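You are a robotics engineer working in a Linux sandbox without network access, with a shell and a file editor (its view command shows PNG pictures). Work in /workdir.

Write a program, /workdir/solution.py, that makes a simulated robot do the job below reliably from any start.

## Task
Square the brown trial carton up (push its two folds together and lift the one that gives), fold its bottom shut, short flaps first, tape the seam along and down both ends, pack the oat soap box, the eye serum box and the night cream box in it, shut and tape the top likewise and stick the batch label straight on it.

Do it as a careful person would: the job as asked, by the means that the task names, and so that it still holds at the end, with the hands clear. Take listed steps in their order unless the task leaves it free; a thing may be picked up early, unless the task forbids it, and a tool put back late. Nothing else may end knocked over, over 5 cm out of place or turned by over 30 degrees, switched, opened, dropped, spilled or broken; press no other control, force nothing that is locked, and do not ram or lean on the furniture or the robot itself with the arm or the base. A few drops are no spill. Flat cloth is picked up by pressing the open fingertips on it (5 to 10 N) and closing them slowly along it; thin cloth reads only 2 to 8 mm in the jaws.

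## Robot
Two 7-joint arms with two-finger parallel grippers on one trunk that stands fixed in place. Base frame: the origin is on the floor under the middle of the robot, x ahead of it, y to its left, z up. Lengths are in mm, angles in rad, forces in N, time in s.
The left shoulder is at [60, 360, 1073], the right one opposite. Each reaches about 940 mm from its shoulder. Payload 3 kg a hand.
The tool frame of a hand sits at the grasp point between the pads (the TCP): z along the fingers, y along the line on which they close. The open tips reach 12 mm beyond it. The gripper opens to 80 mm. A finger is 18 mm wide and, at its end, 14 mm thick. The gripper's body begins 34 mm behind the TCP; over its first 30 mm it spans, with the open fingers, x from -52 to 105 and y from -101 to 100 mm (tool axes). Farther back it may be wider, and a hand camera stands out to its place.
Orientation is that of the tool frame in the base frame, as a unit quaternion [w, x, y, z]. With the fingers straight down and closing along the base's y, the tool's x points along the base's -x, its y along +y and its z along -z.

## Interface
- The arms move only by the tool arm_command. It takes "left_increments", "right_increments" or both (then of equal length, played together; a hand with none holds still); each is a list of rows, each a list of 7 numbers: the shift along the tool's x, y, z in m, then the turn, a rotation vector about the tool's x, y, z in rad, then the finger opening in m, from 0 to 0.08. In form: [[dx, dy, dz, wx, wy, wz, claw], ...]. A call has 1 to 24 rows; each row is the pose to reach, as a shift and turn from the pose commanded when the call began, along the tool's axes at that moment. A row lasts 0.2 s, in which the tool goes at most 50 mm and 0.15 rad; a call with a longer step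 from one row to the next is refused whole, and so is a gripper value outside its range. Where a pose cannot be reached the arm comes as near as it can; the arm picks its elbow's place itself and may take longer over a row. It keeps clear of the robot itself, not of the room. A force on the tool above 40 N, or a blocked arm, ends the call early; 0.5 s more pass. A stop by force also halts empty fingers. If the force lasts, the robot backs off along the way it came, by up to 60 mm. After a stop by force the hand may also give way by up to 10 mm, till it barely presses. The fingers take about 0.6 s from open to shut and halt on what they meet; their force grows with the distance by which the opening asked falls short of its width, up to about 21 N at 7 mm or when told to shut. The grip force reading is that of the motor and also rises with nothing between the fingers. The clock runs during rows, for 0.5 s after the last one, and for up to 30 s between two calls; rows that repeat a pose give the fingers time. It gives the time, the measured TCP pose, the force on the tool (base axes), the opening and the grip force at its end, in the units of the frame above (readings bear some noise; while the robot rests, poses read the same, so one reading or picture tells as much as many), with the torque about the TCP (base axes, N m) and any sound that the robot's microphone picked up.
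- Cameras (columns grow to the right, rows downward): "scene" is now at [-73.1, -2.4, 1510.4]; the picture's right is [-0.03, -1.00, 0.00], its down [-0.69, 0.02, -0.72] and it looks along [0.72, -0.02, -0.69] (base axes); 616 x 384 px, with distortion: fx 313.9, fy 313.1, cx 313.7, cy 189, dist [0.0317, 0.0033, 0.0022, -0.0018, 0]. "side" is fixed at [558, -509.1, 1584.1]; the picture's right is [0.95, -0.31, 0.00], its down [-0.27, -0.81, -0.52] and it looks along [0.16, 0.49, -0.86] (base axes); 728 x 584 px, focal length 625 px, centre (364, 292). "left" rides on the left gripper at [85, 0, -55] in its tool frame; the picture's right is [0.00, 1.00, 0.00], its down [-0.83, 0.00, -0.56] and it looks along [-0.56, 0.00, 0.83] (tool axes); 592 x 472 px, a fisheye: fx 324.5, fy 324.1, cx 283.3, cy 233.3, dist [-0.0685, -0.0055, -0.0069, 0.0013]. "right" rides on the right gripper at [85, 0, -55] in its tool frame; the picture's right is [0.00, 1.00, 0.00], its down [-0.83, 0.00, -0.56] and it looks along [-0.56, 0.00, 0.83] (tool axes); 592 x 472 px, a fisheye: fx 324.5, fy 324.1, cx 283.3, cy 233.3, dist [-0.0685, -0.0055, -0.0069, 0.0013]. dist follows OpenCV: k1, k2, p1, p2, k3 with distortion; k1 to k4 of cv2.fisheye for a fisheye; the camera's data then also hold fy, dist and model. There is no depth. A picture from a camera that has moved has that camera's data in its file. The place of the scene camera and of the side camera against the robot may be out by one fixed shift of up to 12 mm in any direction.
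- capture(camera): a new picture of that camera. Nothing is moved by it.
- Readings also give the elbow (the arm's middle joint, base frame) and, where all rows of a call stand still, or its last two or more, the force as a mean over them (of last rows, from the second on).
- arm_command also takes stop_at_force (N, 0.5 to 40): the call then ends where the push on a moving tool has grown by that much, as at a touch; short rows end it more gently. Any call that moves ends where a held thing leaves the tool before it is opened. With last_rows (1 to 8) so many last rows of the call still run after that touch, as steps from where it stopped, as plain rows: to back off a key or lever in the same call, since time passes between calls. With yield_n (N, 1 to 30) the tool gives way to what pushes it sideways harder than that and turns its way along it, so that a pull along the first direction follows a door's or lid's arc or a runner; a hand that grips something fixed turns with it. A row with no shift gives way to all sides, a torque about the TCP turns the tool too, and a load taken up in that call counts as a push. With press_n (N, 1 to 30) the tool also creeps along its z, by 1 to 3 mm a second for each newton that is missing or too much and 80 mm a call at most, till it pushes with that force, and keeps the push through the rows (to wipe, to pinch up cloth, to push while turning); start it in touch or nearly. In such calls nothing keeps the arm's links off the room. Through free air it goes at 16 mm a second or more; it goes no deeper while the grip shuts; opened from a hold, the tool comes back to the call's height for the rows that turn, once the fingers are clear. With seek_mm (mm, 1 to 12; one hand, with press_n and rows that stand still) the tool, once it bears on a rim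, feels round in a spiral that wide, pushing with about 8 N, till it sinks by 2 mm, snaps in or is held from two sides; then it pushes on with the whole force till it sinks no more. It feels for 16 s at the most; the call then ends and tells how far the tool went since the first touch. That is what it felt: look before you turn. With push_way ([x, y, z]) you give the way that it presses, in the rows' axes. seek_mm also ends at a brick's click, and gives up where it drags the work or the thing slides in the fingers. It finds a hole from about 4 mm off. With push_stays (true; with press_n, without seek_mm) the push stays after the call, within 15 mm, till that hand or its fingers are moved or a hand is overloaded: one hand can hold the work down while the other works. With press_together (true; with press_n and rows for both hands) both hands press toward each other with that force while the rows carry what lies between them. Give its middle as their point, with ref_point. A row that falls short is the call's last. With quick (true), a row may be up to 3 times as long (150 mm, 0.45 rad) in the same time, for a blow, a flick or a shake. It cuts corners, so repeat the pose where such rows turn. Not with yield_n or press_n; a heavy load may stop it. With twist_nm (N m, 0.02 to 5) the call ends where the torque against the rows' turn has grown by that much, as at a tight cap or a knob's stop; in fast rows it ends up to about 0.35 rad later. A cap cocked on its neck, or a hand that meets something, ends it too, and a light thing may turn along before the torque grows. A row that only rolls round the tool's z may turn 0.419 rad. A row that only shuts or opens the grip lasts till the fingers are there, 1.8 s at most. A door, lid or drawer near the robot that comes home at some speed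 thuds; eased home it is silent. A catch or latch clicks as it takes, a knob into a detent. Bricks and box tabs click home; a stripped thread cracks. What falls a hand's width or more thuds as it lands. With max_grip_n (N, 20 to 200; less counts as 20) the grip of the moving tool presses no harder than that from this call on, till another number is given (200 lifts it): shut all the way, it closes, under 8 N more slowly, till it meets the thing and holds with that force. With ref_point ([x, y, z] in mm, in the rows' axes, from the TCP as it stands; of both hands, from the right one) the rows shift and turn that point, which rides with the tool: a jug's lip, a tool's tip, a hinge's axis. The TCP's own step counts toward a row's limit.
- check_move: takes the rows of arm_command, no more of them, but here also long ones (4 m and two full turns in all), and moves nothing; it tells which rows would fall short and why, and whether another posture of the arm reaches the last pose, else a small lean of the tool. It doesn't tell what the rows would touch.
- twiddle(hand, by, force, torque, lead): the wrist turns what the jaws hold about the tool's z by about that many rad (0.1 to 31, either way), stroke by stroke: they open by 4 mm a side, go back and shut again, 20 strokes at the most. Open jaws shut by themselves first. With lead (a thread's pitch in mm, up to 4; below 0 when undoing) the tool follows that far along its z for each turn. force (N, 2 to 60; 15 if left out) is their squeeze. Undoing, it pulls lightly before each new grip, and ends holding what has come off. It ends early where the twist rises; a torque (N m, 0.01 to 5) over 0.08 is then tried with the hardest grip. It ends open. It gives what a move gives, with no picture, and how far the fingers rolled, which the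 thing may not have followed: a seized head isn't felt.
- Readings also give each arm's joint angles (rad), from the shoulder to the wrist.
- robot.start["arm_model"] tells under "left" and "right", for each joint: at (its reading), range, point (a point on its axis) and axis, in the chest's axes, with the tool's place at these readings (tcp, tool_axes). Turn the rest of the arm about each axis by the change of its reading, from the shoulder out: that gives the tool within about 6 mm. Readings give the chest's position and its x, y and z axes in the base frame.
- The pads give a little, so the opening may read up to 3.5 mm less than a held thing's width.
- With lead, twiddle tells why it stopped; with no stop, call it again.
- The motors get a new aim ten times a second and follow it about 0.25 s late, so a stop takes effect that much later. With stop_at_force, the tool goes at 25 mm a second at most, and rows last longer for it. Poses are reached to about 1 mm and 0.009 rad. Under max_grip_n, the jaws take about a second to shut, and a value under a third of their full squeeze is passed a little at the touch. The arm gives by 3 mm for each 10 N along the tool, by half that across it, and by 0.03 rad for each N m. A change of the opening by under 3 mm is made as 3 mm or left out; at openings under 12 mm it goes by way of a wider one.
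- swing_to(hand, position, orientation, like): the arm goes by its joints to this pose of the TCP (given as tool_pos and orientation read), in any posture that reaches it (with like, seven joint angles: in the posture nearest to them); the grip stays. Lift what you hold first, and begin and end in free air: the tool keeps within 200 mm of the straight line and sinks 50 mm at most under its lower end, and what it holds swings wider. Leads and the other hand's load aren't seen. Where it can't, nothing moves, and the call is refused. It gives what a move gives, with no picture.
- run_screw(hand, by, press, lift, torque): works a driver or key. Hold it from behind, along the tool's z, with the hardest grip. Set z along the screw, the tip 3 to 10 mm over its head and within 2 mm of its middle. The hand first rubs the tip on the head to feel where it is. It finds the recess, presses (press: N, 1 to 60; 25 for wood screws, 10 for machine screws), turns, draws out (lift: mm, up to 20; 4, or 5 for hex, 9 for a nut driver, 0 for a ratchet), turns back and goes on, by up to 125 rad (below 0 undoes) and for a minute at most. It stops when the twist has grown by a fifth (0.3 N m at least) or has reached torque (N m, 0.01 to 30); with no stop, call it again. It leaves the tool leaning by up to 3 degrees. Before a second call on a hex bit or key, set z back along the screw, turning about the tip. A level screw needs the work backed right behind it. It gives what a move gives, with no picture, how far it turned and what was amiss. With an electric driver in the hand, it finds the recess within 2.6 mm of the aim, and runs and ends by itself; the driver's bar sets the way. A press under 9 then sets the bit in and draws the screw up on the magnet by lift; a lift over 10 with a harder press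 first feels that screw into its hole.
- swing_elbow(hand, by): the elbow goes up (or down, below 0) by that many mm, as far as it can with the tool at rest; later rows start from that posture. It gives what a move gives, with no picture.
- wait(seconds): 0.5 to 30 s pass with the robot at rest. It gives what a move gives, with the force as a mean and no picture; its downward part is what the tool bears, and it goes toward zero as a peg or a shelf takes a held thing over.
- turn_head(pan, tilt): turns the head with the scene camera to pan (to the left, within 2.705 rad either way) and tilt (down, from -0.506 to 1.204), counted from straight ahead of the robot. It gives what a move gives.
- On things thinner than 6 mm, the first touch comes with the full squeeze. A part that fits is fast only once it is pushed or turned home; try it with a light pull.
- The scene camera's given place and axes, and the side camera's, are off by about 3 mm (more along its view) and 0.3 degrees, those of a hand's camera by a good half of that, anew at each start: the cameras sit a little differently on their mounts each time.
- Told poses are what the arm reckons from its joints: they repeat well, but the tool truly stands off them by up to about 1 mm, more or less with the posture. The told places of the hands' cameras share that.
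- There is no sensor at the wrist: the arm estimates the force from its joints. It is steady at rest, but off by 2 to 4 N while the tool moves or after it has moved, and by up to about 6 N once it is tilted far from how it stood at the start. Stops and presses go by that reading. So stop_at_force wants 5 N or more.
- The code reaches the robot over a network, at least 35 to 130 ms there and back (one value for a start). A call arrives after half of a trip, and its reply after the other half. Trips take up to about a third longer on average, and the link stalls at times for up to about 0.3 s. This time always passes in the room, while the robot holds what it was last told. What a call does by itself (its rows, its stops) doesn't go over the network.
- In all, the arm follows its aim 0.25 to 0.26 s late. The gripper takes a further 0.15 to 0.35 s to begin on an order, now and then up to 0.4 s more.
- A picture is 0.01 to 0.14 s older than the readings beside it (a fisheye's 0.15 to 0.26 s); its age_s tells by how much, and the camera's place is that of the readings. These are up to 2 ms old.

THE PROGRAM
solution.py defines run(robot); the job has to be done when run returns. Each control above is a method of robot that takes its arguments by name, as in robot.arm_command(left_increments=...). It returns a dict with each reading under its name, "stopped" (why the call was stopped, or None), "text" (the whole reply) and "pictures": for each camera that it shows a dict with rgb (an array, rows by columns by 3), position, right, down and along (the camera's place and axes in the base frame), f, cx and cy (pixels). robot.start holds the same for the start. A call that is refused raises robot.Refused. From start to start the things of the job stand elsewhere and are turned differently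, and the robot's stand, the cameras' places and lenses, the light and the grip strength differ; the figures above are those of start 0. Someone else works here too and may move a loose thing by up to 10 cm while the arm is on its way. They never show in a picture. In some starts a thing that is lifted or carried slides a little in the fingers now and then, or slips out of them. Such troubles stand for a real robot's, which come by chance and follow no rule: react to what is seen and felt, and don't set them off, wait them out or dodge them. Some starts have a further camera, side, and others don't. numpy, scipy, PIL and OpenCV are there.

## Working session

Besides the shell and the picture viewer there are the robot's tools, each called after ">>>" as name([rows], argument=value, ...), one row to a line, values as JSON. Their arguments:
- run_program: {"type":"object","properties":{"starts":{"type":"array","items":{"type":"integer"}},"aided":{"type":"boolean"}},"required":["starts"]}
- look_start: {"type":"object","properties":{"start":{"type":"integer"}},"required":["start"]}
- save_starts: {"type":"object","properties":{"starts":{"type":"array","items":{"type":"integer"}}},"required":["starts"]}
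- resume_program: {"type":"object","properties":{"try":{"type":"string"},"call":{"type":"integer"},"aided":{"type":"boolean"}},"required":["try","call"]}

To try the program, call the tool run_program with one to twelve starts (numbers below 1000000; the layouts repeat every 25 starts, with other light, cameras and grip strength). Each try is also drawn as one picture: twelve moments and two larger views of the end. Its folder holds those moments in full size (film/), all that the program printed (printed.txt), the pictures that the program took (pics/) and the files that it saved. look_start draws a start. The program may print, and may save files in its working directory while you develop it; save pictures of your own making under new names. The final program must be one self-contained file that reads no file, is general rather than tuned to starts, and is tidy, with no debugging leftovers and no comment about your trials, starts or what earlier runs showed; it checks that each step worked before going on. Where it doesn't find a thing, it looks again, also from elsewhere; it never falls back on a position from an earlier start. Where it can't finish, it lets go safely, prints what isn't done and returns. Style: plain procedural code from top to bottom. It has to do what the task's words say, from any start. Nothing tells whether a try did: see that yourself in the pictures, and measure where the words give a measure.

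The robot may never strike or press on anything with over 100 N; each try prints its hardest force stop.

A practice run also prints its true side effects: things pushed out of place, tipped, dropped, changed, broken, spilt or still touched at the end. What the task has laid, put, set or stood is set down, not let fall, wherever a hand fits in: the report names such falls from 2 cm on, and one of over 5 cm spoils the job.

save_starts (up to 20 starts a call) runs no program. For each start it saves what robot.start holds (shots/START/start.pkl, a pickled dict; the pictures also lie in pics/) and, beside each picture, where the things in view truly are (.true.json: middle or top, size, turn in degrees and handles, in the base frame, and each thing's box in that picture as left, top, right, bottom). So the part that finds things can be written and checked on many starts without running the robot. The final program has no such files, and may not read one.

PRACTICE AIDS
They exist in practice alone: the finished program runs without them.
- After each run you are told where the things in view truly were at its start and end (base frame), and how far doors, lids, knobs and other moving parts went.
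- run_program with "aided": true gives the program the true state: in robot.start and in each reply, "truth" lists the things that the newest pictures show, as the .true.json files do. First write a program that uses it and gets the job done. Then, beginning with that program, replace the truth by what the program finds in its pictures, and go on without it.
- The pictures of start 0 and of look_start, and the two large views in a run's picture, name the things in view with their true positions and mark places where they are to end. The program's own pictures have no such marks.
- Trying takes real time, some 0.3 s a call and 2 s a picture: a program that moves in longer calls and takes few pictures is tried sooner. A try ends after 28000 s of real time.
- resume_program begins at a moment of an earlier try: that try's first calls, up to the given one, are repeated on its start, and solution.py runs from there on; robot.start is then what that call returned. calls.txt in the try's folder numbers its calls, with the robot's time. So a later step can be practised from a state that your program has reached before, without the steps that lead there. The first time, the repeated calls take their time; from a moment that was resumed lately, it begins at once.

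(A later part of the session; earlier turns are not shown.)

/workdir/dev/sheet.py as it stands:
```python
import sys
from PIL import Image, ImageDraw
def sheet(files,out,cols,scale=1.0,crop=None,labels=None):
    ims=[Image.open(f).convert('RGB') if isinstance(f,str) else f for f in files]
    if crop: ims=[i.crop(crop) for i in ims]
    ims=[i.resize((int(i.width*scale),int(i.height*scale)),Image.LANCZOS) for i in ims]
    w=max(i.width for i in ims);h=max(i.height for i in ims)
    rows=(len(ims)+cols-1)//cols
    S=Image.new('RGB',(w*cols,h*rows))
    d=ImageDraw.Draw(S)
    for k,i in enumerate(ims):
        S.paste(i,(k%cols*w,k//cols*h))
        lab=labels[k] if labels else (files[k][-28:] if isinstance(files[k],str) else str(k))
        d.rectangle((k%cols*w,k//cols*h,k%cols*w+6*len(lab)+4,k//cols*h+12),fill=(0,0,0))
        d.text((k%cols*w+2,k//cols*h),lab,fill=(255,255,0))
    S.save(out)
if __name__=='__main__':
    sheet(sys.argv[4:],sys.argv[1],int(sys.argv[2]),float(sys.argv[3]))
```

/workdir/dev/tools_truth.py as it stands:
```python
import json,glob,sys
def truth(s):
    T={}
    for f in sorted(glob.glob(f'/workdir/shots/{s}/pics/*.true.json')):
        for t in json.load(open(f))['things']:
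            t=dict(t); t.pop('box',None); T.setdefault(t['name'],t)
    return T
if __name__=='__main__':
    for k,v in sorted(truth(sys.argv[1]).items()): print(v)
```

```bash
cd /workdir/src; cat a_motion.py
```

```text
"""Erects, tapes, packs, shuts and labels a carton with two arms.

Lengths are in mm and angles in degrees, in the base frame. A pose is (position, rotation matrix).
A step that cannot be finished raises RuntimeError; run() then lets go and says what is left.
"""
import re

import cv2
import numpy as np
from scipy.spatial.transform import Rotation

HANDS = ("left", "right")
X, Y, UP = np.eye(3)
TABLE = 730.0
TIP = 12.6                        # from the TCP to the ends of the fingers
LENGTH, WIDTH = 223.0, 153.0      # the carton, from the middle of a wall to that of the opposite one
WALL, FLAP, CARD = 101.0, 75.0, 3.0
BOXES = {"oat soap box": ("orange", (80.0, 52.0, 30.0)),
         "eye serum box": ("teal", (100.0, 34.0, 34.0)),
         "night cream box": ("purple", (52.0, 52.0, 40.0))}

S = {}                            # the robot, its last reply, the poses and openings last asked, what is known


# ---------------------------------------------------------------- geometry

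def vec(*numbers):
    return np.array(numbers, float)


def unit(v):
    return np.asarray(v, float) / np.linalg.norm(v)


def sin(degrees):
    return np.sin(np.radians(degrees))


def cos(degrees):
    return np.cos(np.radians(degrees))


def wrap(degrees, period=360.0):
    return (degrees + period / 2) % period - period / 2


def heading(degrees):
    return vec(cos(degrees), sin(degrees), 0)


def azimuth(v):
    return np.degrees(np.arctan2(v[1], v[0]))


def level(p, z):
    return vec(p[0], p[1], z)


def turned(axis, degrees):
    return Rotation.from_rotvec(unit(axis) * np.radians(degrees)).as_matrix()


def axes(z, x):
    """Tool orientation with the fingers along z and the camera on the side of x."""
    z = unit(z)
    x = unit(x - z * np.dot(x, z))
    return np.column_stack([x, np.cross(z, x), z])


def facing(way, tilt=0.0):
    """Fingers down and the camera toward the azimuth way; the wrist leans that way by tilt."""
    return axes(-UP * cos(tilt) - heading(way) * sin(tilt), heading(way))


def by_tip(p, r):
    """The pose that has the ends of the fingers at p."""
    return p - TIP * r[:, 2], r


def shoulder(hand):
    return S["chest"] + vec(60, 360 if hand == "left" else -360, 0)


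def in_reach(hand, pose):
    back = shoulder(hand) - (pose[0] - 207 * pose[1][:, 2])
    along = back @ pose[1][:, 2]
    return np.hypot(along, np.sqrt(back @ back - along ** 2) - 88) < 703


def roll_of(hand, pose):
    """How far the wrist is rolled from the middle of its range."""
    lean = Rotation.align_vectors([-UP], [pose[1][:, 2]])[0].as_matrix()
    middle = azimuth(pose[0] - shoulder(hand)) + (135 if hand == "left" else 225)
    return wrap(azimuth(lean @ pose[1][:, 0]) - middle), middle, Rotation.from_matrix(lean.T).as_rotvec()


# ---------------------------------------------------------------- moving

def measured(hand):
    w, x, y, z = S["last"][hand + "_orientation"]
    return vec(*S["last"][hand + "_tool_pos"]), Rotation.from_quat([x, y, z, w]).as_matrix()


def force(hand):
    return vec(*S["last"][hand + "_wrist_force"])


def gap(hand):
    return S["last"][hand + "_finger_gap"]


def need(good, trouble):
    if not good:
        raise RuntimeError(trouble)


def blend(a, b, t):
    turn = Rotation.from_matrix(a[1].T @ b[1]).as_rotvec()
    return a[0] + (b[0] - a[0]) * t, a[1] @ Rotation.from_rotvec(turn * t).as_matrix()


def rows_for(paths, step, turn):
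    """Cuts each hand's list of poses into the same number of short steps."""
    dense = {hand: [] for hand in paths}
    at = {hand: S["aim"][hand] for hand in paths}
    for k in range(max(map(len, paths.values()))):
        goal = {hand: path[min(k, len(path) - 1)] for hand, path in paths.items()}
        count = max(max(np.linalg.norm(goal[hand][0] - at[hand][0]) / step,
                        Rotation.from_matrix(at[hand][1].T @ goal[hand][1]).magnitude() / turn) for hand in paths)
        count = max(1, int(np.ceil(count - 1e-6)))
        for hand in paths:
            dense[hand] += [blend(at[hand], goal[hand], (i + 1) / count) for i in range(count)]
        at = goal
    return dense


def attempt(paths, step=40.0, turn=0.13, claw=None, **options):
    """Moves hands through lists of poses, in step with each other. Returns why they stopped early, or None."""
    if claw is not None:
        S["claw"].update({hand: float(np.clip(claw, 0, 80)) for hand in paths})
    dense = rows_for(paths, step, turn)
    for first in range(0, len(next(iter(dense.values()))), 24):
        part = {hand: [S["aim"][hand]] + poses[first:first + 24] for hand, poses in dense.items()}
        rows = {hand + "_increments": [
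            [*map(float, poses[0][1].T @ (p - poses[0][0]) / 1000),
             *map(float, Rotation.from_matrix(poses[0][1].T @ r).as_rotvec()), S["claw"][hand] / 1000]
            for p, r in poses[1:]] for hand, poses in part.items()}
        S["last"] = S["robot"].arm_command(**rows, **options)
        S["sounds"] += re.findall(r"\w+", " ".join(re.findall(r"heard:(.*)", S["last"]["text"])))
        why = S["last"]["stopped"] or ("out of reach" if "out of reach" in S["last"]["text"] else None)
        for hand, poses in part.items():
            if why and "lies on the row's line" in why:
                row = int(re.search(r"row (\d+)", why).group(1))
                near = poses[max(0, row - 3):row + 1]
                fine = [blend(a, b, t) for a, b in zip(near, near[1:]) for t in np.linspace(0, 1, 41)]
                S["aim"][hand] = min(fine, key=lambda pose: np.linalg.norm(pose[0] - measured(hand)[0]))
            else:
                S["aim"][hand] = measured(hand) if why or "press_n" in options else poses[-1]
        if why:
            for hand in HANDS:
                if hand not in paths and "force" in why:
                    S["aim"][hand] = measured(hand)
            return why
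    return None


def follow(paths, **options):
    why = attempt(paths, **options)
    need(why is None, f"a move was stopped ({why})")


def move(hand, p=None, r=None, **options):
    aim = S["aim"][hand]
    follow({hand: [(aim[0] if p is None else p, aim[1] if r is None else r)]}, **options)


def shift(hand, by, **options):
    move(hand, S["aim"][hand][0] + by, **options)


def both(pairs, **options):
    """Moves the two hands through a list of (left pose, right pose)."""
    follow({"left": [pair[0] for pair in pairs], "right": [pair[1] for pair in pairs]}, **options)


def feel(hand, p, newtons=6.0):
    """Moves slowly toward p. Tells whether the hand met something on the way."""
    why = attempt({hand: [(p, S["aim"][hand][1])]}, step=5, stop_at_force=newtons)
    need(why is None or "force" in why, f"a move was stopped ({why})")
    return why is not None


def pause(seconds):
    S["last"] = S["robot"].wait(seconds=seconds)


def route(hand, pose, height):
    """Poses that lead up to a height, across and down to a pose, rolling the wrist the way that it can go."""
    start = S["aim"][hand]
    ends = [(level(p, max(p[2], height)), r) for p, r in (start, pose)]
    (roll0, middle0, lean0), (roll1, middle1, lean1) = roll_of(hand, ends[0]), roll_of(hand, ends[1])
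    way0, way1 = middle0 + roll0, middle1 + roll1
    across = [(ends[0][0] + (ends[1][0] - ends[0][0]) * t,
               Rotation.from_rotvec(lean0 + (lean1 - lean0) * t).as_matrix() @ facing(way0 + (way1 - way0) * t))
              for t in (0.25, 0.5, 0.75)]
    for k, (p, r) in enumerate(across):
        while not in_reach(hand, (p, r)):
            p = p + 10 * unit(shoulder(hand) - p) * [1, 1, 0]
        across[k] = p, r
    return [ends[0], *across, ends[1], pose]


def travel(hand, pose, height, **options):
    follow({hand: route(hand, pose, height)}, **options)


def travel_both(pair, height, **options):
    follow({hand: route(hand, pose, height) for hand, pose in zip(HANDS, pair)}, **options)


def rest_pose(hand):
    return vec(520, 430 if hand == "left" else -430, 1080), facing(180)


def rest(*hands):
    follow({hand: route(hand, rest_pose(hand), 1050) for hand in hands})
```

```bash
cd /workdir/src; cat b_vision.py; cat off.py
```

```text
# ---------------------------------------------------------------- seeing

def project(picture, points):
    """Pixel places (column, row) of points, and whether they lie in the picture."""
    d = points - picture["position"]
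    x, y, z = d @ picture["right"], d @ picture["down"], d @ picture["along"]
    k = picture.get("dist", np.zeros(5))
    if picture.get("model") == "fisheye":
        r = np.maximum(np.hypot(x, y), 1e-9)
        a = np.minimum(np.arctan2(r, z), 1.4)
        scale = a * (1 + k[0] * a**2 + k[1] * a**4 + k[2] * a**6 + k[3] * a**8) / r
        u, v = x * scale, y * scale
        clear = (a < 0.93) & (v < 0.24)      # inside the lens's circle and above the hand's own fingers
    else:
        x, y = np.clip(x / np.maximum(z, 1e-3), -3, 3), np.clip(y / np.maximum(z, 1e-3), -3, 3)
        r2 = x * x + y * y
        scale = 1 + k[0] * r2 + k[1] * r2**2 + k[4] * r2**3
        u = x * scale + 2 * k[2] * x * y + k[3] * (r2 + 2 * x * x)
        v = y * scale + k[2] * (r2 + 2 * y * y) + 2 * k[3] * x * y
        clear = z > 0
    column, row = picture["f"] * u + picture["cx"], picture.get("fy", picture["f"]) * v + picture["cy"]
    rows, columns = picture["rgb"].shape[:2]
    return column, row, clear & (column >= 1) & (column < columns - 2) & (row >= 1) & (row < rows - 2)


def colours_at(picture, points):
    column, row, seen = project(picture, points)
    return cv2.remap(picture["rgb"], column.astype(np.float32), row.astype(np.float32), cv2.INTER_LINEAR), seen


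def snapshot(camera):
    """A new picture, with the colour that the grey table has in it."""
    if camera != "scene":
        pause(0.5)
    picture = dict(S["robot"].capture(camera=camera)["pictures"][camera])
    return with_grey(picture)


def with_grey(picture):
    xs, ys = np.meshgrid(np.arange(610, 900, 4.0), np.arange(-550, 850, 4.0))
    rgb, seen = colours_at(picture, np.dstack([xs, ys, np.full_like(xs, TABLE)]))
    rgb = rgb[seen & (rgb.min(2) > 70)].astype(float)
    tint = 1 - rgb.min(1) / rgb.max(1)
    dull = rgb[tint <= np.percentile(tint, 10) + 0.08] if len(rgb) > 200 else np.full((1, 3), 150.0)
    picture["grey"] = np.median(dull, axis=0)
    return picture


def chart(picture, origin, across, along, size, grain):
    """The picture redrawn on a plane round origin: columns run across, rows along, grain mm to a cell."""
    us, vs = [np.arange(-half, half + grain / 2, grain) for half in size]
    points = origin + us[None, :, None] * across + vs[:, None, None] * along
    rgb, seen = colours_at(picture, points)
    rgb = (cv2.GaussianBlur(rgb.astype(np.float32), (0, 0), 0.8) + 4) / (picture["grey"] + 4)
    return {"eye": vec(*picture["position"]), "points": points, "seen": seen, "grain": grain, "across": across,
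            "along": along, "light": rgb.mean(2), "red": np.log(rgb[..., 0] / rgb[..., 1]),
            "yellow": np.log(rgb[..., 1] / rgb[..., 2])}


def from_above(picture, middle, size, grain, z=TABLE):
    """A chart of the level plane z, round the place where middle shows against that plane."""
    eye = vec(*picture["position"])
    return chart(picture, eye + (middle - eye) * (z - eye[2]) / (middle[2] - eye[2]), X, Y, size, grain)


def tinted(view, colour):
    red, yellow, lit = view["red"], view["yellow"], view["seen"] & (view["light"] > 0.16)
    return lit & {"brown": (red * 0.5 + yellow * 0.87 > 0.22) & (yellow > 0.15) & (red > 0.05),
                  "orange": (red > 0.2) & (red - 0.5 * yellow > 0.1) & (yellow > 0.08),
                  "teal": (red < -0.2) & (yellow > 0.3 * red),
                  "purple": (yellow < -0.17) & (red > 0.06),
                  "blue": (yellow < -0.12) & (red < -0.07) & (yellow < 0.45 * red),
                  "grey": np.hypot(red, yellow) < 0.15,
                  "white": (np.hypot(red, yellow) < 0.2) & (view["light"] > 1.2)}[colour]


def patches(view, mask, join=0.0, least=100.0):
    """The parts of a mask, largest first; those less than join apart count as one."""
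    mask = cv2.morphologyEx(mask.astype(np.uint8), cv2.MORPH_OPEN, np.ones((2, 2), np.uint8))
    size = 2 * int(join / view["grain"] / 2) + 1
    count, labels = cv2.connectedComponents(
        cv2.dilate(mask, cv2.getStructuringElement(cv2.MORPH_ELLIPSE, (size, size))))
    areas = np.bincount(labels[mask > 0], minlength=count) * view["grain"] ** 2
    return [(labels == k) & (mask > 0) for k in np.argsort(-areas) if k and areas[k] >= least]


def filled(mask):
    """The convex outline of a mask, filled."""
    hull = cv2.convexHull(cv2.findNonZero(mask.astype(np.uint8)))
    return cv2.fillConvexPoly(np.zeros(mask.shape, np.uint8), hull, 1) > 0


def raised(view, point, z):
    """Where the line of sight through a point of a chart passes the height z."""
    return view["eye"] + (point - view["eye"]) * (z - view["eye"][2]) / (point[2] - view["eye"][2])


def shadow(view, parts):
    """The cells of a chart that convex parts, each given by its corners, would hide."""
    eye, corner = view["eye"], view["points"][0, 0]
    normal = np.cross(view["across"], view["along"])
    image = np.zeros(view["seen"].shape, np.uint8)
    for part in parts:
        d = part - eye
        d = eye - corner + d * ((corner - eye) @ normal / (d @ normal))[:, None]
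        cells = np.clip(np.column_stack([d @ view["across"], d @ view["along"]]) / view["grain"], -9000, 9000)
        cv2.fillConvexPoly(image, cv2.convexHull(np.round(cells * 16).astype(np.int32)), 255, cv2.LINE_AA, 4)
    return cv2.erode(image, np.ones((3, 3), np.uint8)) / np.float32(510) + image / np.float32(510)


def fit(view, mask, trusted, shape, guess, blurs=(12, 5, 2)):
    """The numbers for which shape(*numbers) best covers a mask, and the share of the two that then agrees."""
    numbers, target = vec(*guess), mask.astype(np.float32)
    for blur in blurs:
        def misfit(values):
            return cv2.GaussianBlur((shadow(view, shape(*values)) - target) * trusted, (0, 0),
                                    blur / view["grain"])[::2, ::2].ravel()
        for _ in range(8):
            now = misfit(numbers)
            slopes = np.column_stack([(misfit(numbers + d) - now) / 0.7 for d in 0.7 * np.eye(len(numbers))])
            change = -np.linalg.solve(slopes.T @ slopes + 1e-3 * np.eye(len(numbers)), slopes.T @ now)
            numbers += change / max(1.0, np.abs(change).max() / (2 * blur))
            if np.abs(change).max() < 0.04 * blur:
                break
    drawn = shadow(view, shape(*numbers)) > 0.5
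    return numbers, (drawn & mask & trusted).sum() / max(1, ((drawn | mask) & trusted).sum())


def block(x, y, yaw, size, bottom=TABLE):
    """The corners of an upright block."""
    return np.array([vec(x, y, bottom + c * size[2]) + heading(yaw) * a * size[0] + heading(yaw + 90) * b * size[1]
                     for a in (-0.5, 0.5) for b in (-0.5, 0.5) for c in (0, 1)])


def over_table(view, margin=8.0):
    points = view["points"]
    return view["seen"] & (points[..., 0] > S["front"] + margin) & (points[..., 1] > S["edge"] + margin)


def look_down(hand, p, height, way=180.0):
    """A picture of the hand's camera from above p, or from as near to there as the arm reaches."""
    pose = level(p, height), facing(way)
    while not in_reach(hand, pose):
        pose = pose[0] + 10 * unit(shoulder(hand) - pose[0]) * [1, 1, 0], pose[1]
    travel(hand, pose, height)
    return snapshot(hand)


def overview(picture):
    return chart(picture, vec(760, 150, TABLE), X, Y, (300, 800), 3.0)


def table_edges(picture):
    """The x of the table's front edge and the y of its right edge."""
    view = overview(picture)
    bare = tinted(view, "grey") & (view["light"] > 0.6)
    xs, ys = view["points"][0, :, 0], view["points"][:, 0, 1]
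    rise = np.cumsum(bare[(ys > -330) & (ys < 620)].mean(0)[::-1] - 0.22)[::-1]
    front = xs[np.argmax(rise)]
    rise = np.cumsum(bare[ys < 0][:, (xs > front + 20) & (xs < front + 300)].mean(1)[::-1] - 0.4)[::-1]
    return front, ys[np.argmax(rise)]


def spot_box(picture, name):
    """Roughly where a box lies, from a picture of the whole table; None if it does not show."""
    colour, size = BOXES[name]
    view = overview(picture)
    mask = tinted(view, colour) & over_table(view, -10) & (view["points"][..., 0] < 990)
    found = [raised(view, view["points"][part].mean(0), TABLE + 0.8 * size[2]) for part in patches(view, mask, 30, 400)]
    found = [p for p in found if p[1] < S["edge"] + 750]
    return found[0] if found else None


def locate_box(picture, name, near, floor=TABLE):
    """The middle of a box's foot and the azimuth of its length; None if it does not show in full."""
    colour, size = BOXES[name]
    view = from_above(picture, level(near, floor + size[2]), (200, 200), 1.25, floor)
    found = patches(view, tinted(view, colour) & over_table(view, -30), 36, 400)
    if not found:
        return None
    mask = filled(found[0])
    middle = raised(view, view["points"][mask].mean(0), floor + size[2] / 2)
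    (_, _), (a, b), slant = cv2.minAreaRect(cv2.findNonZero(mask.astype(np.uint8)))
    slant += 90 * (a < b)
    tries = [fit(view, mask, view["seen"], lambda x, y, yaw: [block(x, y, yaw, size, floor)],
                 (*middle[:2], slant + more), (5, 2)) for more in ((0, 30, 60) if size[0] == size[1] else (0,))]
    (x, y, yaw), share = max(tries, key=lambda result: result[1])
    whole = view["seen"][shadow(view, [block(x, y, yaw, size, floor)]) > 0.5].mean() > 0.9
    return (vec(x, y, floor), yaw) if share > 0.82 and whole else None


def carton_mask(view, near, within):
    """The brown patch that is the carton, with its holes and slits closed."""
    around = np.linalg.norm(view["points"][..., :2] - near[:2], axis=2) < within
    brown = (tinted(view, "brown") & over_table(view) & around).astype(np.uint8)
    size = 2 * int(4 / view["grain"]) + 1
    brown = cv2.morphologyEx(brown, cv2.MORPH_CLOSE, np.ones((size, size), np.uint8))
    found = patches(view, brown, 0, 8000)
    if not found:
        return None
    outline = cv2.findContours(found[0].astype(np.uint8), cv2.RETR_EXTERNAL, cv2.CHAIN_APPROX_SIMPLE)[0]
    return cv2.drawContours(np.zeros(brown.shape, np.uint8), outline, -1, 1, -1) > 0


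def locate_flat(picture):
    """The middle of the flat carton and the azimuth from its right fold to its left; None if it does not show."""
    view = overview(picture)
    mask = carton_mask(view, vec(720, S["edge"] + 550), 520)
    if mask is None:
        return None
    middle = view["points"][mask].mean(0)
    slant = wrap(cv2.minAreaRect(cv2.findNonZero(mask.astype(np.uint8)))[2], 90) + 90
    view = chart(picture, middle, X, Y, (230, 260), 2.0)
    mask = carton_mask(view, middle, 260)
    if mask is None:
        return None
    size = (LENGTH + WIDTH - 2, WALL + 2 * FLAP - 1, 8)
    (x, y, yaw), share = fit(view, mask, over_table(view), lambda x, y, yaw: [block(x, y, yaw, size)],
                             (*middle[:2], slant))
    return (vec(x, y, TABLE), yaw) if share > 0.9 else None
import json,glob,pickle,sys,time
for f in ('a_motion','b_vision'): exec(open(f'/workdir/src/{f}.py').read())
sys.path.insert(0,'/workdir/dev')
from PIL import Image, ImageDraw
from sheet import sheet
from tools_truth import truth
np.set_printoptions(precision=1, suppress=True, linewidth=200)
S['chest']=vec(0,0,1073)
def load(path):
    path=path.replace('.png','')
    p=json.load(open(path+'.json'))
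    for k in ('position','right','down','along','dist'):
        if k in p: p[k]=np.array(p[k],float)
    p['rgb']=np.array(Image.open(path+'.png').convert('RGB'))
    return with_grey(p)
def pics(run,cam=''):
    return [x for x in sorted(glob.glob(f'/workdir/runs/{run}*/pics/*{cam}.png'),key=lambda x:int(x.split('/')[-1].split('_')[0])) if '/000_' not in x]
def drawn(picture,view,masks=(),k=1):
    rgb=colours_at(picture,view['points'])[0].copy(); rgb[~view['seen']]//=2
    rgb=cv2.resize(rgb,None,fx=k,fy=k)
    for m,c in zip(masks,((0,255,0),(255,0,255),(0,255,255))):
        cv2.drawContours(rgb,cv2.findContours((cv2.resize(m.astype(np.float32),None,fx=k,fy=k)>0.5).astype(np.uint8),cv2.RETR_LIST,cv2.CHAIN_APPROX_NONE)[0],-1,c,1)
    return Image.fromarray(rgb)
def tile(ims,cols,out='/tmp/a.png'):
    w,h=max(i.width for i in ims),max(i.height for i in ims)
    im=Image.new('RGB',(w*cols,h*((len(ims)+cols-1)//cols)))
    for i,a in enumerate(ims): im.paste(a,(w*(i%cols),h*(i//cols)))
    im.save(out)
```

```bash
cd /workdir/dev; cat base.py; cat devlib.py; cat mk.sh; cat tools_truth.py; cat sheet.py; cat kin.py
```

```text
import re
import numpy as np
import cv2
from scipy.spatial.transform import Rotation

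HANDS = ("left", "right")
UP = np.array([0.0, 0.0, 1.0])
S = {}


def vec(*a):
    return np.array(a, float)


def unit(v):
    v = np.asarray(v, float)
    return v / np.linalg.norm(v)


def rot(axis, deg):
    return Rotation.from_rotvec(unit(axis) * np.radians(deg)).as_matrix()


def rotz(deg):
    return rot(UP, deg)


def axes(z, x):
    """Tool orientation with the fingers along z and the camera toward x."""
    z = unit(z)
    x = unit(np.asarray(x, float) - z * np.dot(x, z))
    return np.column_stack([x, np.cross(z, x), z])


def down(yaw=0.0):
    return rotz(yaw) @ axes(-UP, [-1, 0, 0])


def measured(hand):
    r = S["last"]
    w, x, y, z = r[hand + "_orientation"]
    return np.array(r[hand + "_tool_pos"], float), Rotation.from_quat([x, y, z, w]).as_matrix()


def force(hand):
    return np.array(S["last"][hand + "_wrist_force"], float)


def gap(hand):
    return S["last"][hand + "_finger_gap"]


def sync(hand):
    S["aim"][hand] = measured(hand)


def begin(robot):
    S.update(robot=robot, last=robot.start, aim={}, claw={})
    S.update(model=robot.start.get("arm_model", MODEL), chest=np.array(robot.start["chest position"], float))
    for hand in HANDS:
        sync(hand)
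        S["claw"][hand] = gap(hand)
    restore()


def blend(a, b, t):
    turn = Rotation.from_matrix(a[1].T @ b[1]).as_rotvec()
    return a[0] + (b[0] - a[0]) * t, a[1] @ Rotation.from_rotvec(turn * t).as_matrix()


def follow(paths, step=40.0, turn=0.13, claws=None, **options):
    """Moves hands through lists of poses, in step with each other. Returns why it stopped, or None."""
    S["claw"].update(claws or {})
    count = max(len(p) for p in paths.values())
    dense = {h: [] for h in paths}
    at = {h: S["aim"][h] for h in paths}
    for k in range(count):
        goal = {h: paths[h][min(k, len(paths[h]) - 1)] for h in paths}
        n = 1
        for h in paths:
            far = np.linalg.norm(goal[h][0] - at[h][0]) / step
            round_ = Rotation.from_matrix(at[h][1].T @ goal[h][1]).magnitude() / turn
            n = max(n, int(np.ceil(max(far, round_) - 1e-6)))
        for h in paths:
            dense[h] += [blend(at[h], goal[h], (i + 1) / n) for i in range(n)]
        at = goal
    total = len(next(iter(dense.values())))
    for first in range(0, total, 24):
        rows = {}
        for h in paths:
            p0, r0 = S["aim"][h]
            rows[h + "_increments"] = [
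                [*map(float, r0.T @ (p - p0) / 1000), *map(float, Rotation.from_matrix(r0.T @ r).as_rotvec()),
                 float(np.clip(S["claw"][h], 0, 80)) / 1000] for p, r in dense[h][first:first + 24]]
        S["last"] = S["robot"].arm_command(**rows, **options)
        if S["last"]["stopped"]:
            for h in HANDS:
                if h in paths and "lies on the row's line" in S["last"]["stopped"]:
                    row = first + int(re.search(r"row (\d+)", S["last"]["stopped"]).group(1)) - 1
                    way = [S["aim"][h]] + dense[h][first:row + 1]
                    fine = [blend(a, b, t) for a, b in zip(way[-3:], way[-3:][1:]) for t in np.linspace(0, 1, 101)]
                    S["aim"][h] = min(fine, key=lambda pose: np.linalg.norm(pose[0] - measured(h)[0]))
                else:
                    sync(h)
            log()
            return S["last"]["stopped"]
        for h in paths:
            S["aim"][h] = dense[h][first:first + 24][-1]
        log()
        if "short" in S["last"]["text"] or "reach" in S["last"]["text"]:
            print("SHORT", [l for l in S["last"]["text"].split("\n") if "short" in l or "reach" in l])
            for h in paths:
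                sync(h)
            return "short"
    return None


def move(hand, p=None, r=None, claw=None, **options):
    p = S["aim"][hand][0] if p is None else np.asarray(p, float)
    r = S["aim"][hand][1] if r is None else r
    return follow({hand: [(p, r)]}, claws=None if claw is None else {hand: claw}, **options)


def shift(hand, d, **options):
    return move(hand, S["aim"][hand][0] + np.asarray(d, float), **options)


def grip(hand, claw, **options):
    return move(hand, claw=claw, **options)


def swing(hand, p, r, like=None):
    x, y, z, w = Rotation.from_matrix(r).as_quat()
    extra = {} if like is None else {"like": [float(v) for v in like]}
    S["last"] = S["robot"].swing_to(hand=hand, position=[float(v) for v in p], orientation=[float(w), float(x), float(y), float(z)], **extra)
    sync(hand)


def capture(camera):
    S["shot"] = S["robot"].capture(camera=camera)
    return S["shot"]["pictures"][camera]


def camera_pose(eye, target, top=UP):
    """Tool pose that puts a hand's camera at eye, looking at target, with the picture's top toward top."""
    along = unit(np.asarray(target, float) - eye)
    right = unit(np.cross(along, top))
    cam = np.column_stack([right, np.cross(along, right), along])
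    r = cam @ np.array([[0, 1, 0], [-0.8274, 0, -0.5616], [-0.5616, 0, 0.8274]])
    return np.asarray(eye, float) - r @ vec(85, 0, -55), r


np.set_printoptions(precision=1, suppress=True, linewidth=200)
def show(tag="", hands=HANDS):
    r = S["last"]
    for h in hands:
        p, R = measured(h); a = S["aim"][h]
        print(f"[{tag}] {r['time_s']} {h[0]} {p} e{p-a[0]} F{force(h)} g{gap(h)}" + (f" STOP {r['stopped'][:75]}" if r['stopped'] else ""))
def tru(*keys):
    T = S.get("shot", S["last"]).get("truth") or []
    if isinstance(T, dict): T = T["things"]
    for t in T:
        S.setdefault("T", {})[t["name"]] = t
        if any(k in t["name"] for k in keys):
            print("   ", {k: v for k, v in t.items() if k not in ("box", "moves", "shut_open")})
    return S.get("T")
MODEL = {'left': {'at': [0.09913, 0.17139, 0.04555, 2.05774, -0.00995, 0.91228, 0.15045], 'range': [[-2.86234, 2.86234], [-1.72788, 1.72788], [-2.86234, 2.86234], [0.10472, 3.03687], [-2.86234, 2.86234], [-0.57596, 3.12414], [-3.64774, 2.07694]], 'point': [[60.0, 360.0, 0.0], [60.0, 360.0, 0.0], [113.6, 354.7, 311.4], [194.0, 342.9, 297.3], [544.5, 290.8, 127.7], [544.5, 290.8, 127.7], [631.5, 277.6, 20.8]], 'axis': [[0.0, 0.0, -1.0], [0.0989, 0.9951, 0.0], [-0.1697, 0.0169, -0.9854], [0.1435, 0.9896, -0.0078], [-0.7823, 0.1182, 0.6116], [0.1495, 0.9888, 0.0001], [-0.0005, 0.0, 1.0]], 'slides': [False, False, False, False, False, False, False], 'tcp': [631.6, 277.6, -79.2], 'tool_axes': [[-1.0, -0.0005, -0.0005], [-0.0005, 1.0, 0.0], [0.0005, 0.0, -1.0]]}, 'right': {'at': [0.15516, -0.22881, 0.13003, 2.50961, 0.03962, 0.8601, 0.25656], 'range': [[-2.86234, 2.86234], [-1.72788, 1.72788], [-2.86234, 2.86234], [0.10472, 3.03687], [-2.86234, 2.86234], [-0.57596, 3.12414], [-3.64774, 2.07694]],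 'point': [[60.0, -360.0, 0.0], [60.0, -360.0, 0.0], [-10.8, -371.1, 307.8], [66.3, -348.2, 326.3], [398.8, -257.6, 138.0], [398.8, -257.6, 138.0], [483.8, -235.3, 30.9]], 'axis': [[0.0, 0.0, 1.0], [-0.1546, 0.988, 0.0], [-0.224, -0.0351, 0.974], [-0.2781, 0.9601, -0.0294], [0.7326, 0.1922, -0.653], [-0.2533, 0.9674, 0.0006], [-0.0011, 0.0003, -1.0]], 'slides': [False, False, False, False, False, False, False], 'tcp': [483.7, -235.3, -69.1], 'tool_axes': [[-1.0, 0.0005, 0.0011], [0.0005, 1.0, 0.0003], [-0.0011, 0.0003, -1.0]]}}

def ang(tag=""):
    T = S.get("shot", S["last"]).get("truth") or []
    d = {t["name"].replace("brown trial carton", "").strip(): t for t in T}
    short = lambda n: "".join(w[0] for w in n.split()[:2])
    print("   ", tag, " ".join(f"{short(n)}={t['now']:.0f}" for n, t in sorted(d.items()) if "now" in t), *[f"| {n or 'C'} {t.get('centre', t.get('top'))} y{t['yaw']:.0f} t{t.get('tilt')}" for n, t in d.items() if n in ("", "inside")])
def lean(az, tilt, roll=0.0):
    """Fingers tilted from straight down toward azimuth az; roll 0: camera on the upper side."""
    h = rotz(az) @ vec(1, 0, 0)
    z = h * np.sin(np.radians(tilt)) - UP * np.cos(np.radians(tilt))
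    x = h * np.cos(np.radians(tilt)) + UP * np.sin(np.radians(tilt))
    return axes(z, x) @ rot(UP, roll)
def pause(t=0.5):
    S["last"] = S["robot"].wait(seconds=t)
def descend(hand, z, above=20, n=5):
    p = S["aim"][hand][0]
    move(hand, [p[0], p[1], z + above], step=20)
    return move(hand, [p[0], p[1], z - 10], stop_at_force=n)
def carton():
    T = tru(); t = T["brown trial carton inside"]; yaw = t["yaw"] + 90
    return np.array(t["top"]) + rotz(yaw) @ vec(45, 0, 0), yaw
def push_way(hand, d):
    return [float(v) for v in S["aim"][hand][1].T @ unit(d)]
def tmove_box(name, to, yaw=0):
    for k in range(3):
        capture("side"); t = tru()[name]
        y = t["yaw"]; w = t["size"][1]
        y = (y + 45) % 90 - 45 if t["size"][0] == w else (y + 90) % 180 - 90
        c = np.array(t["centre"]); c[2] = 750
        move("right", c + [0, 0, 90], down(y), claw=80)
        move("right", c, step=15); grip("right", w - 6); show("grip", ["right"])
        shift("right", [0, 0, 60], step=15); show("lift", ["right"])
        if gap("right") > w - 5.5 and not S["last"]["stopped"]: break
    move("right", [to[0], to[1], 810], down(yaw)); move("right", [to[0], to[1], 750.5], step=10); grip("right", 80); shift("right", [0,0,120])
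def gunpose():
    capture("left"); T = tru()
    if "blue tape gun" not in T:
        capture("side"); capture("scene"); T = tru()
    t = T["blue tape gun"]
    return np.array(t["centre"]), t["yaw"]
ROLLER = vec(-188.5, -32.5, -16.4)
def gun_at(p, s, gamma):
    """Tool pose with the roller's middle at p, travel direction s, gun leaning by gamma toward s."""
    s = unit(s); g = np.radians(gamma)
    R = axes(np.cross(s, UP), s * np.sin(g) + UP * np.cos(g))
    return np.asarray(p, float) - R @ ROLLER, R
def roller():
    p, R = measured("left"); return p + R @ ROLLER
def parts():
    for cam in ("side", "scene"):
        capture(cam); T = tru()
    return {n.replace("brown trial carton", "").strip(): t for n, t in T.items()}
def tube():
    P = parts(); a, b = np.array(P["left wall"]["centre"]), np.array(P["right wall"]["centre"])
    return (a + b) / 2, unit((a - b) * [1, 1, 0])
def clasp(middle, axis, roll, half):
    """Poses of both hands with their open fingertips on the two end walls."""
    e = rot(axis, roll) @ np.cross(axis, UP)
    d = np.cross(axis, e)
    a = np.radians(14) * np.clip(1.42 * np.cos(np.radians(roll)), -1, 1)
    out = {}
    for hand, side in (("left", 1), ("right", -1)):
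        z = -side * axis * np.cos(a) + d * np.sin(a)
        r = axes(z, -d)
        out[hand] = (middle + side * axis * (half + 9 * abs(np.sin(a))) - 12.6 * z, r)
    return out
def both(poses, **o):
    return follow({h: [p[h] for p in poses] for h in HANDS}, **o)
def tip(p, r):
    return np.asarray(p, float) - 12.6 * r[:, 2], r
def facing(out, tilt):
    """Fingers down, camera toward out, the wrist leaning toward out by tilt."""
    out = unit(out); t = np.radians(tilt)
    return axes(-UP * np.cos(t) - out * np.sin(t), out)
def pair(c, way, radial, z, tl, tr):
    return {"left": tip(vec(*c[:2], z) + way * radial, facing(way, tl)), "right": tip(vec(*c[:2], z) - way * radial, facing(-way, tr))}
import pickle, base64, copy
LOG = []
def log():
    for l in S["last"]["text"].split("\n"):
        if l.startswith("heard"): print("   **", S["last"]["time_s"], l)
    LOG.append((S["last"]["time_s"], copy.deepcopy({k: S[k] for k in ("aim", "claw", "job") if k in S})))
    pickle.dump(LOG, open("state.pkl", "wb"))
def restore():
    if SAVED and S["last"]["time_s"] > 0:
        old = [e for e in pickle.loads(base64.b64decode(SAVED)) if e[0] <= S["last"]["time_s"] + 0.01]
        if old:
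            S.update(copy.deepcopy(old[-1][1])); LOG.extend(old[-3:])
def gun_down(p=vec(709, 511, 0)):
    move("left", [650, 400, 1150]); move("left", [p[0], p[1], 950], down(10)); move("left", [p[0], p[1], 770], step=20)
    move("left", [p[0], p[1], 747], step=5); grip("left", 50); shift("left", [0, 0, 250], step=20)
def peek(hand, eye, target, top=UP):
    p, r = camera_pose(np.asarray(eye, float), target, top); move(hand, p, r); pause(0.5); return capture(hand)
#!/bin/bash
cd /workdir/dev
cat base.py kin.py cam.py devlib.py "$1" > ../solution.py
if [ -n "$2" ]; then echo "SAVED = '$(base64 -w0 $(find ../runs/$2_* -name state.pkl))'" >> ../solution.py; else echo "SAVED = None" >> ../solution.py; fi
python3 -m py_compile ../solution.py
import json,glob,sys
def truth(s):
    T={}
    for f in sorted(glob.glob(f'/workdir/shots/{s}/pics/*.true.json')):
        for t in json.load(open(f))['things']:
            t=dict(t); t.pop('box',None); T.setdefault(t['name'],t)
    return T
if __name__=='__main__':
    for k,v in sorted(truth(sys.argv[1]).items()): print(v)
import sys
from PIL import Image, ImageDraw
def sheet(files,out,cols,scale=1.0,crop=None,labels=None):
    ims=[Image.open(f).convert('RGB') if isinstance(f,str) else f for f in files]
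    if crop: ims=[i.crop(crop) for i in ims]
    ims=[i.resize((int(i.width*scale),int(i.height*scale)),Image.LANCZOS) for i in ims]
    w=max(i.width for i in ims);h=max(i.height for i in ims)
    rows=(len(ims)+cols-1)//cols
    S=Image.new('RGB',(w*cols,h*rows))
    d=ImageDraw.Draw(S)
    for k,i in enumerate(ims):
        S.paste(i,(k%cols*w,k//cols*h))
        lab=labels[k] if labels else (files[k][-28:] if isinstance(files[k],str) else str(k))
        d.rectangle((k%cols*w,k//cols*h,k%cols*w+6*len(lab)+4,k//cols*h+12),fill=(0,0,0))
        d.text((k%cols*w+2,k//cols*h),lab,fill=(255,255,0))
    S.save(out)
if __name__=='__main__':
    sheet(sys.argv[4:],sys.argv[1],int(sys.argv[2]),float(sys.argv[3]))


def forward(hand, q):
    """Tool pose, joint points and joint axes of an arm at the joint angles q."""
    model = S["model"][hand]
    r, t = np.eye(3), S["chest"].copy()
    points, ways = [], []
    for at, point, way, angle in zip(model["at"], model["point"], model["axis"], q):
        points.append(r @ point + t)
        ways.append(r @ unit(way))
        k = ways[-1]
        cross = np.array([[0, -k[2], k[1]], [k[2], 0, -k[0]], [-k[1], k[0], 0]])
        turn = np.eye(3) + np.sin(angle - at) * cross + (1 - np.cos(angle - at)) * cross @ cross
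        r, t = turn @ r, turn @ (t - points[-1]) + points[-1]
    return r @ model["tcp"] + t, r @ np.array(model["tool_axes"]).T, np.array(points), np.array(ways)


def inverse(hand, p, r, q, rounds=60):
    """Joint angles near q that reach the pose clear of the joints' limits, or None."""
    low, high = np.array(S["model"][hand]["range"]).T + vec(0.08, -0.08)[:, None]
    low[3] = 0.62
    q = np.array(q, float)
    for k in range(rounds):
        here, turned, points, ways = forward(hand, q)
        miss = np.r_[(p - here) / 300, Rotation.from_matrix(r @ turned.T).as_rotvec()]
        if np.abs(miss).max() < 2e-3:
            return q
        jac = np.vstack([np.cross(ways, here - points).T / 300, ways.T])
        change = jac.T @ np.linalg.solve(jac @ jac.T + 1e-3 * np.eye(6), miss)
        stuck = ((q <= low) & (change < 0)) | ((q >= high) & (change > 0))
        if stuck.any():
            jac[:, stuck] = 0
            change = jac.T @ np.linalg.solve(jac @ jac.T + 1e-3 * np.eye(6), miss)
        q = np.clip(q + change / max(1.0, np.abs(change).max() / 0.3), low, high)
    return None


def joints(hand):
    return np.array(S["last"][hand + "_joint angles"], float)
```

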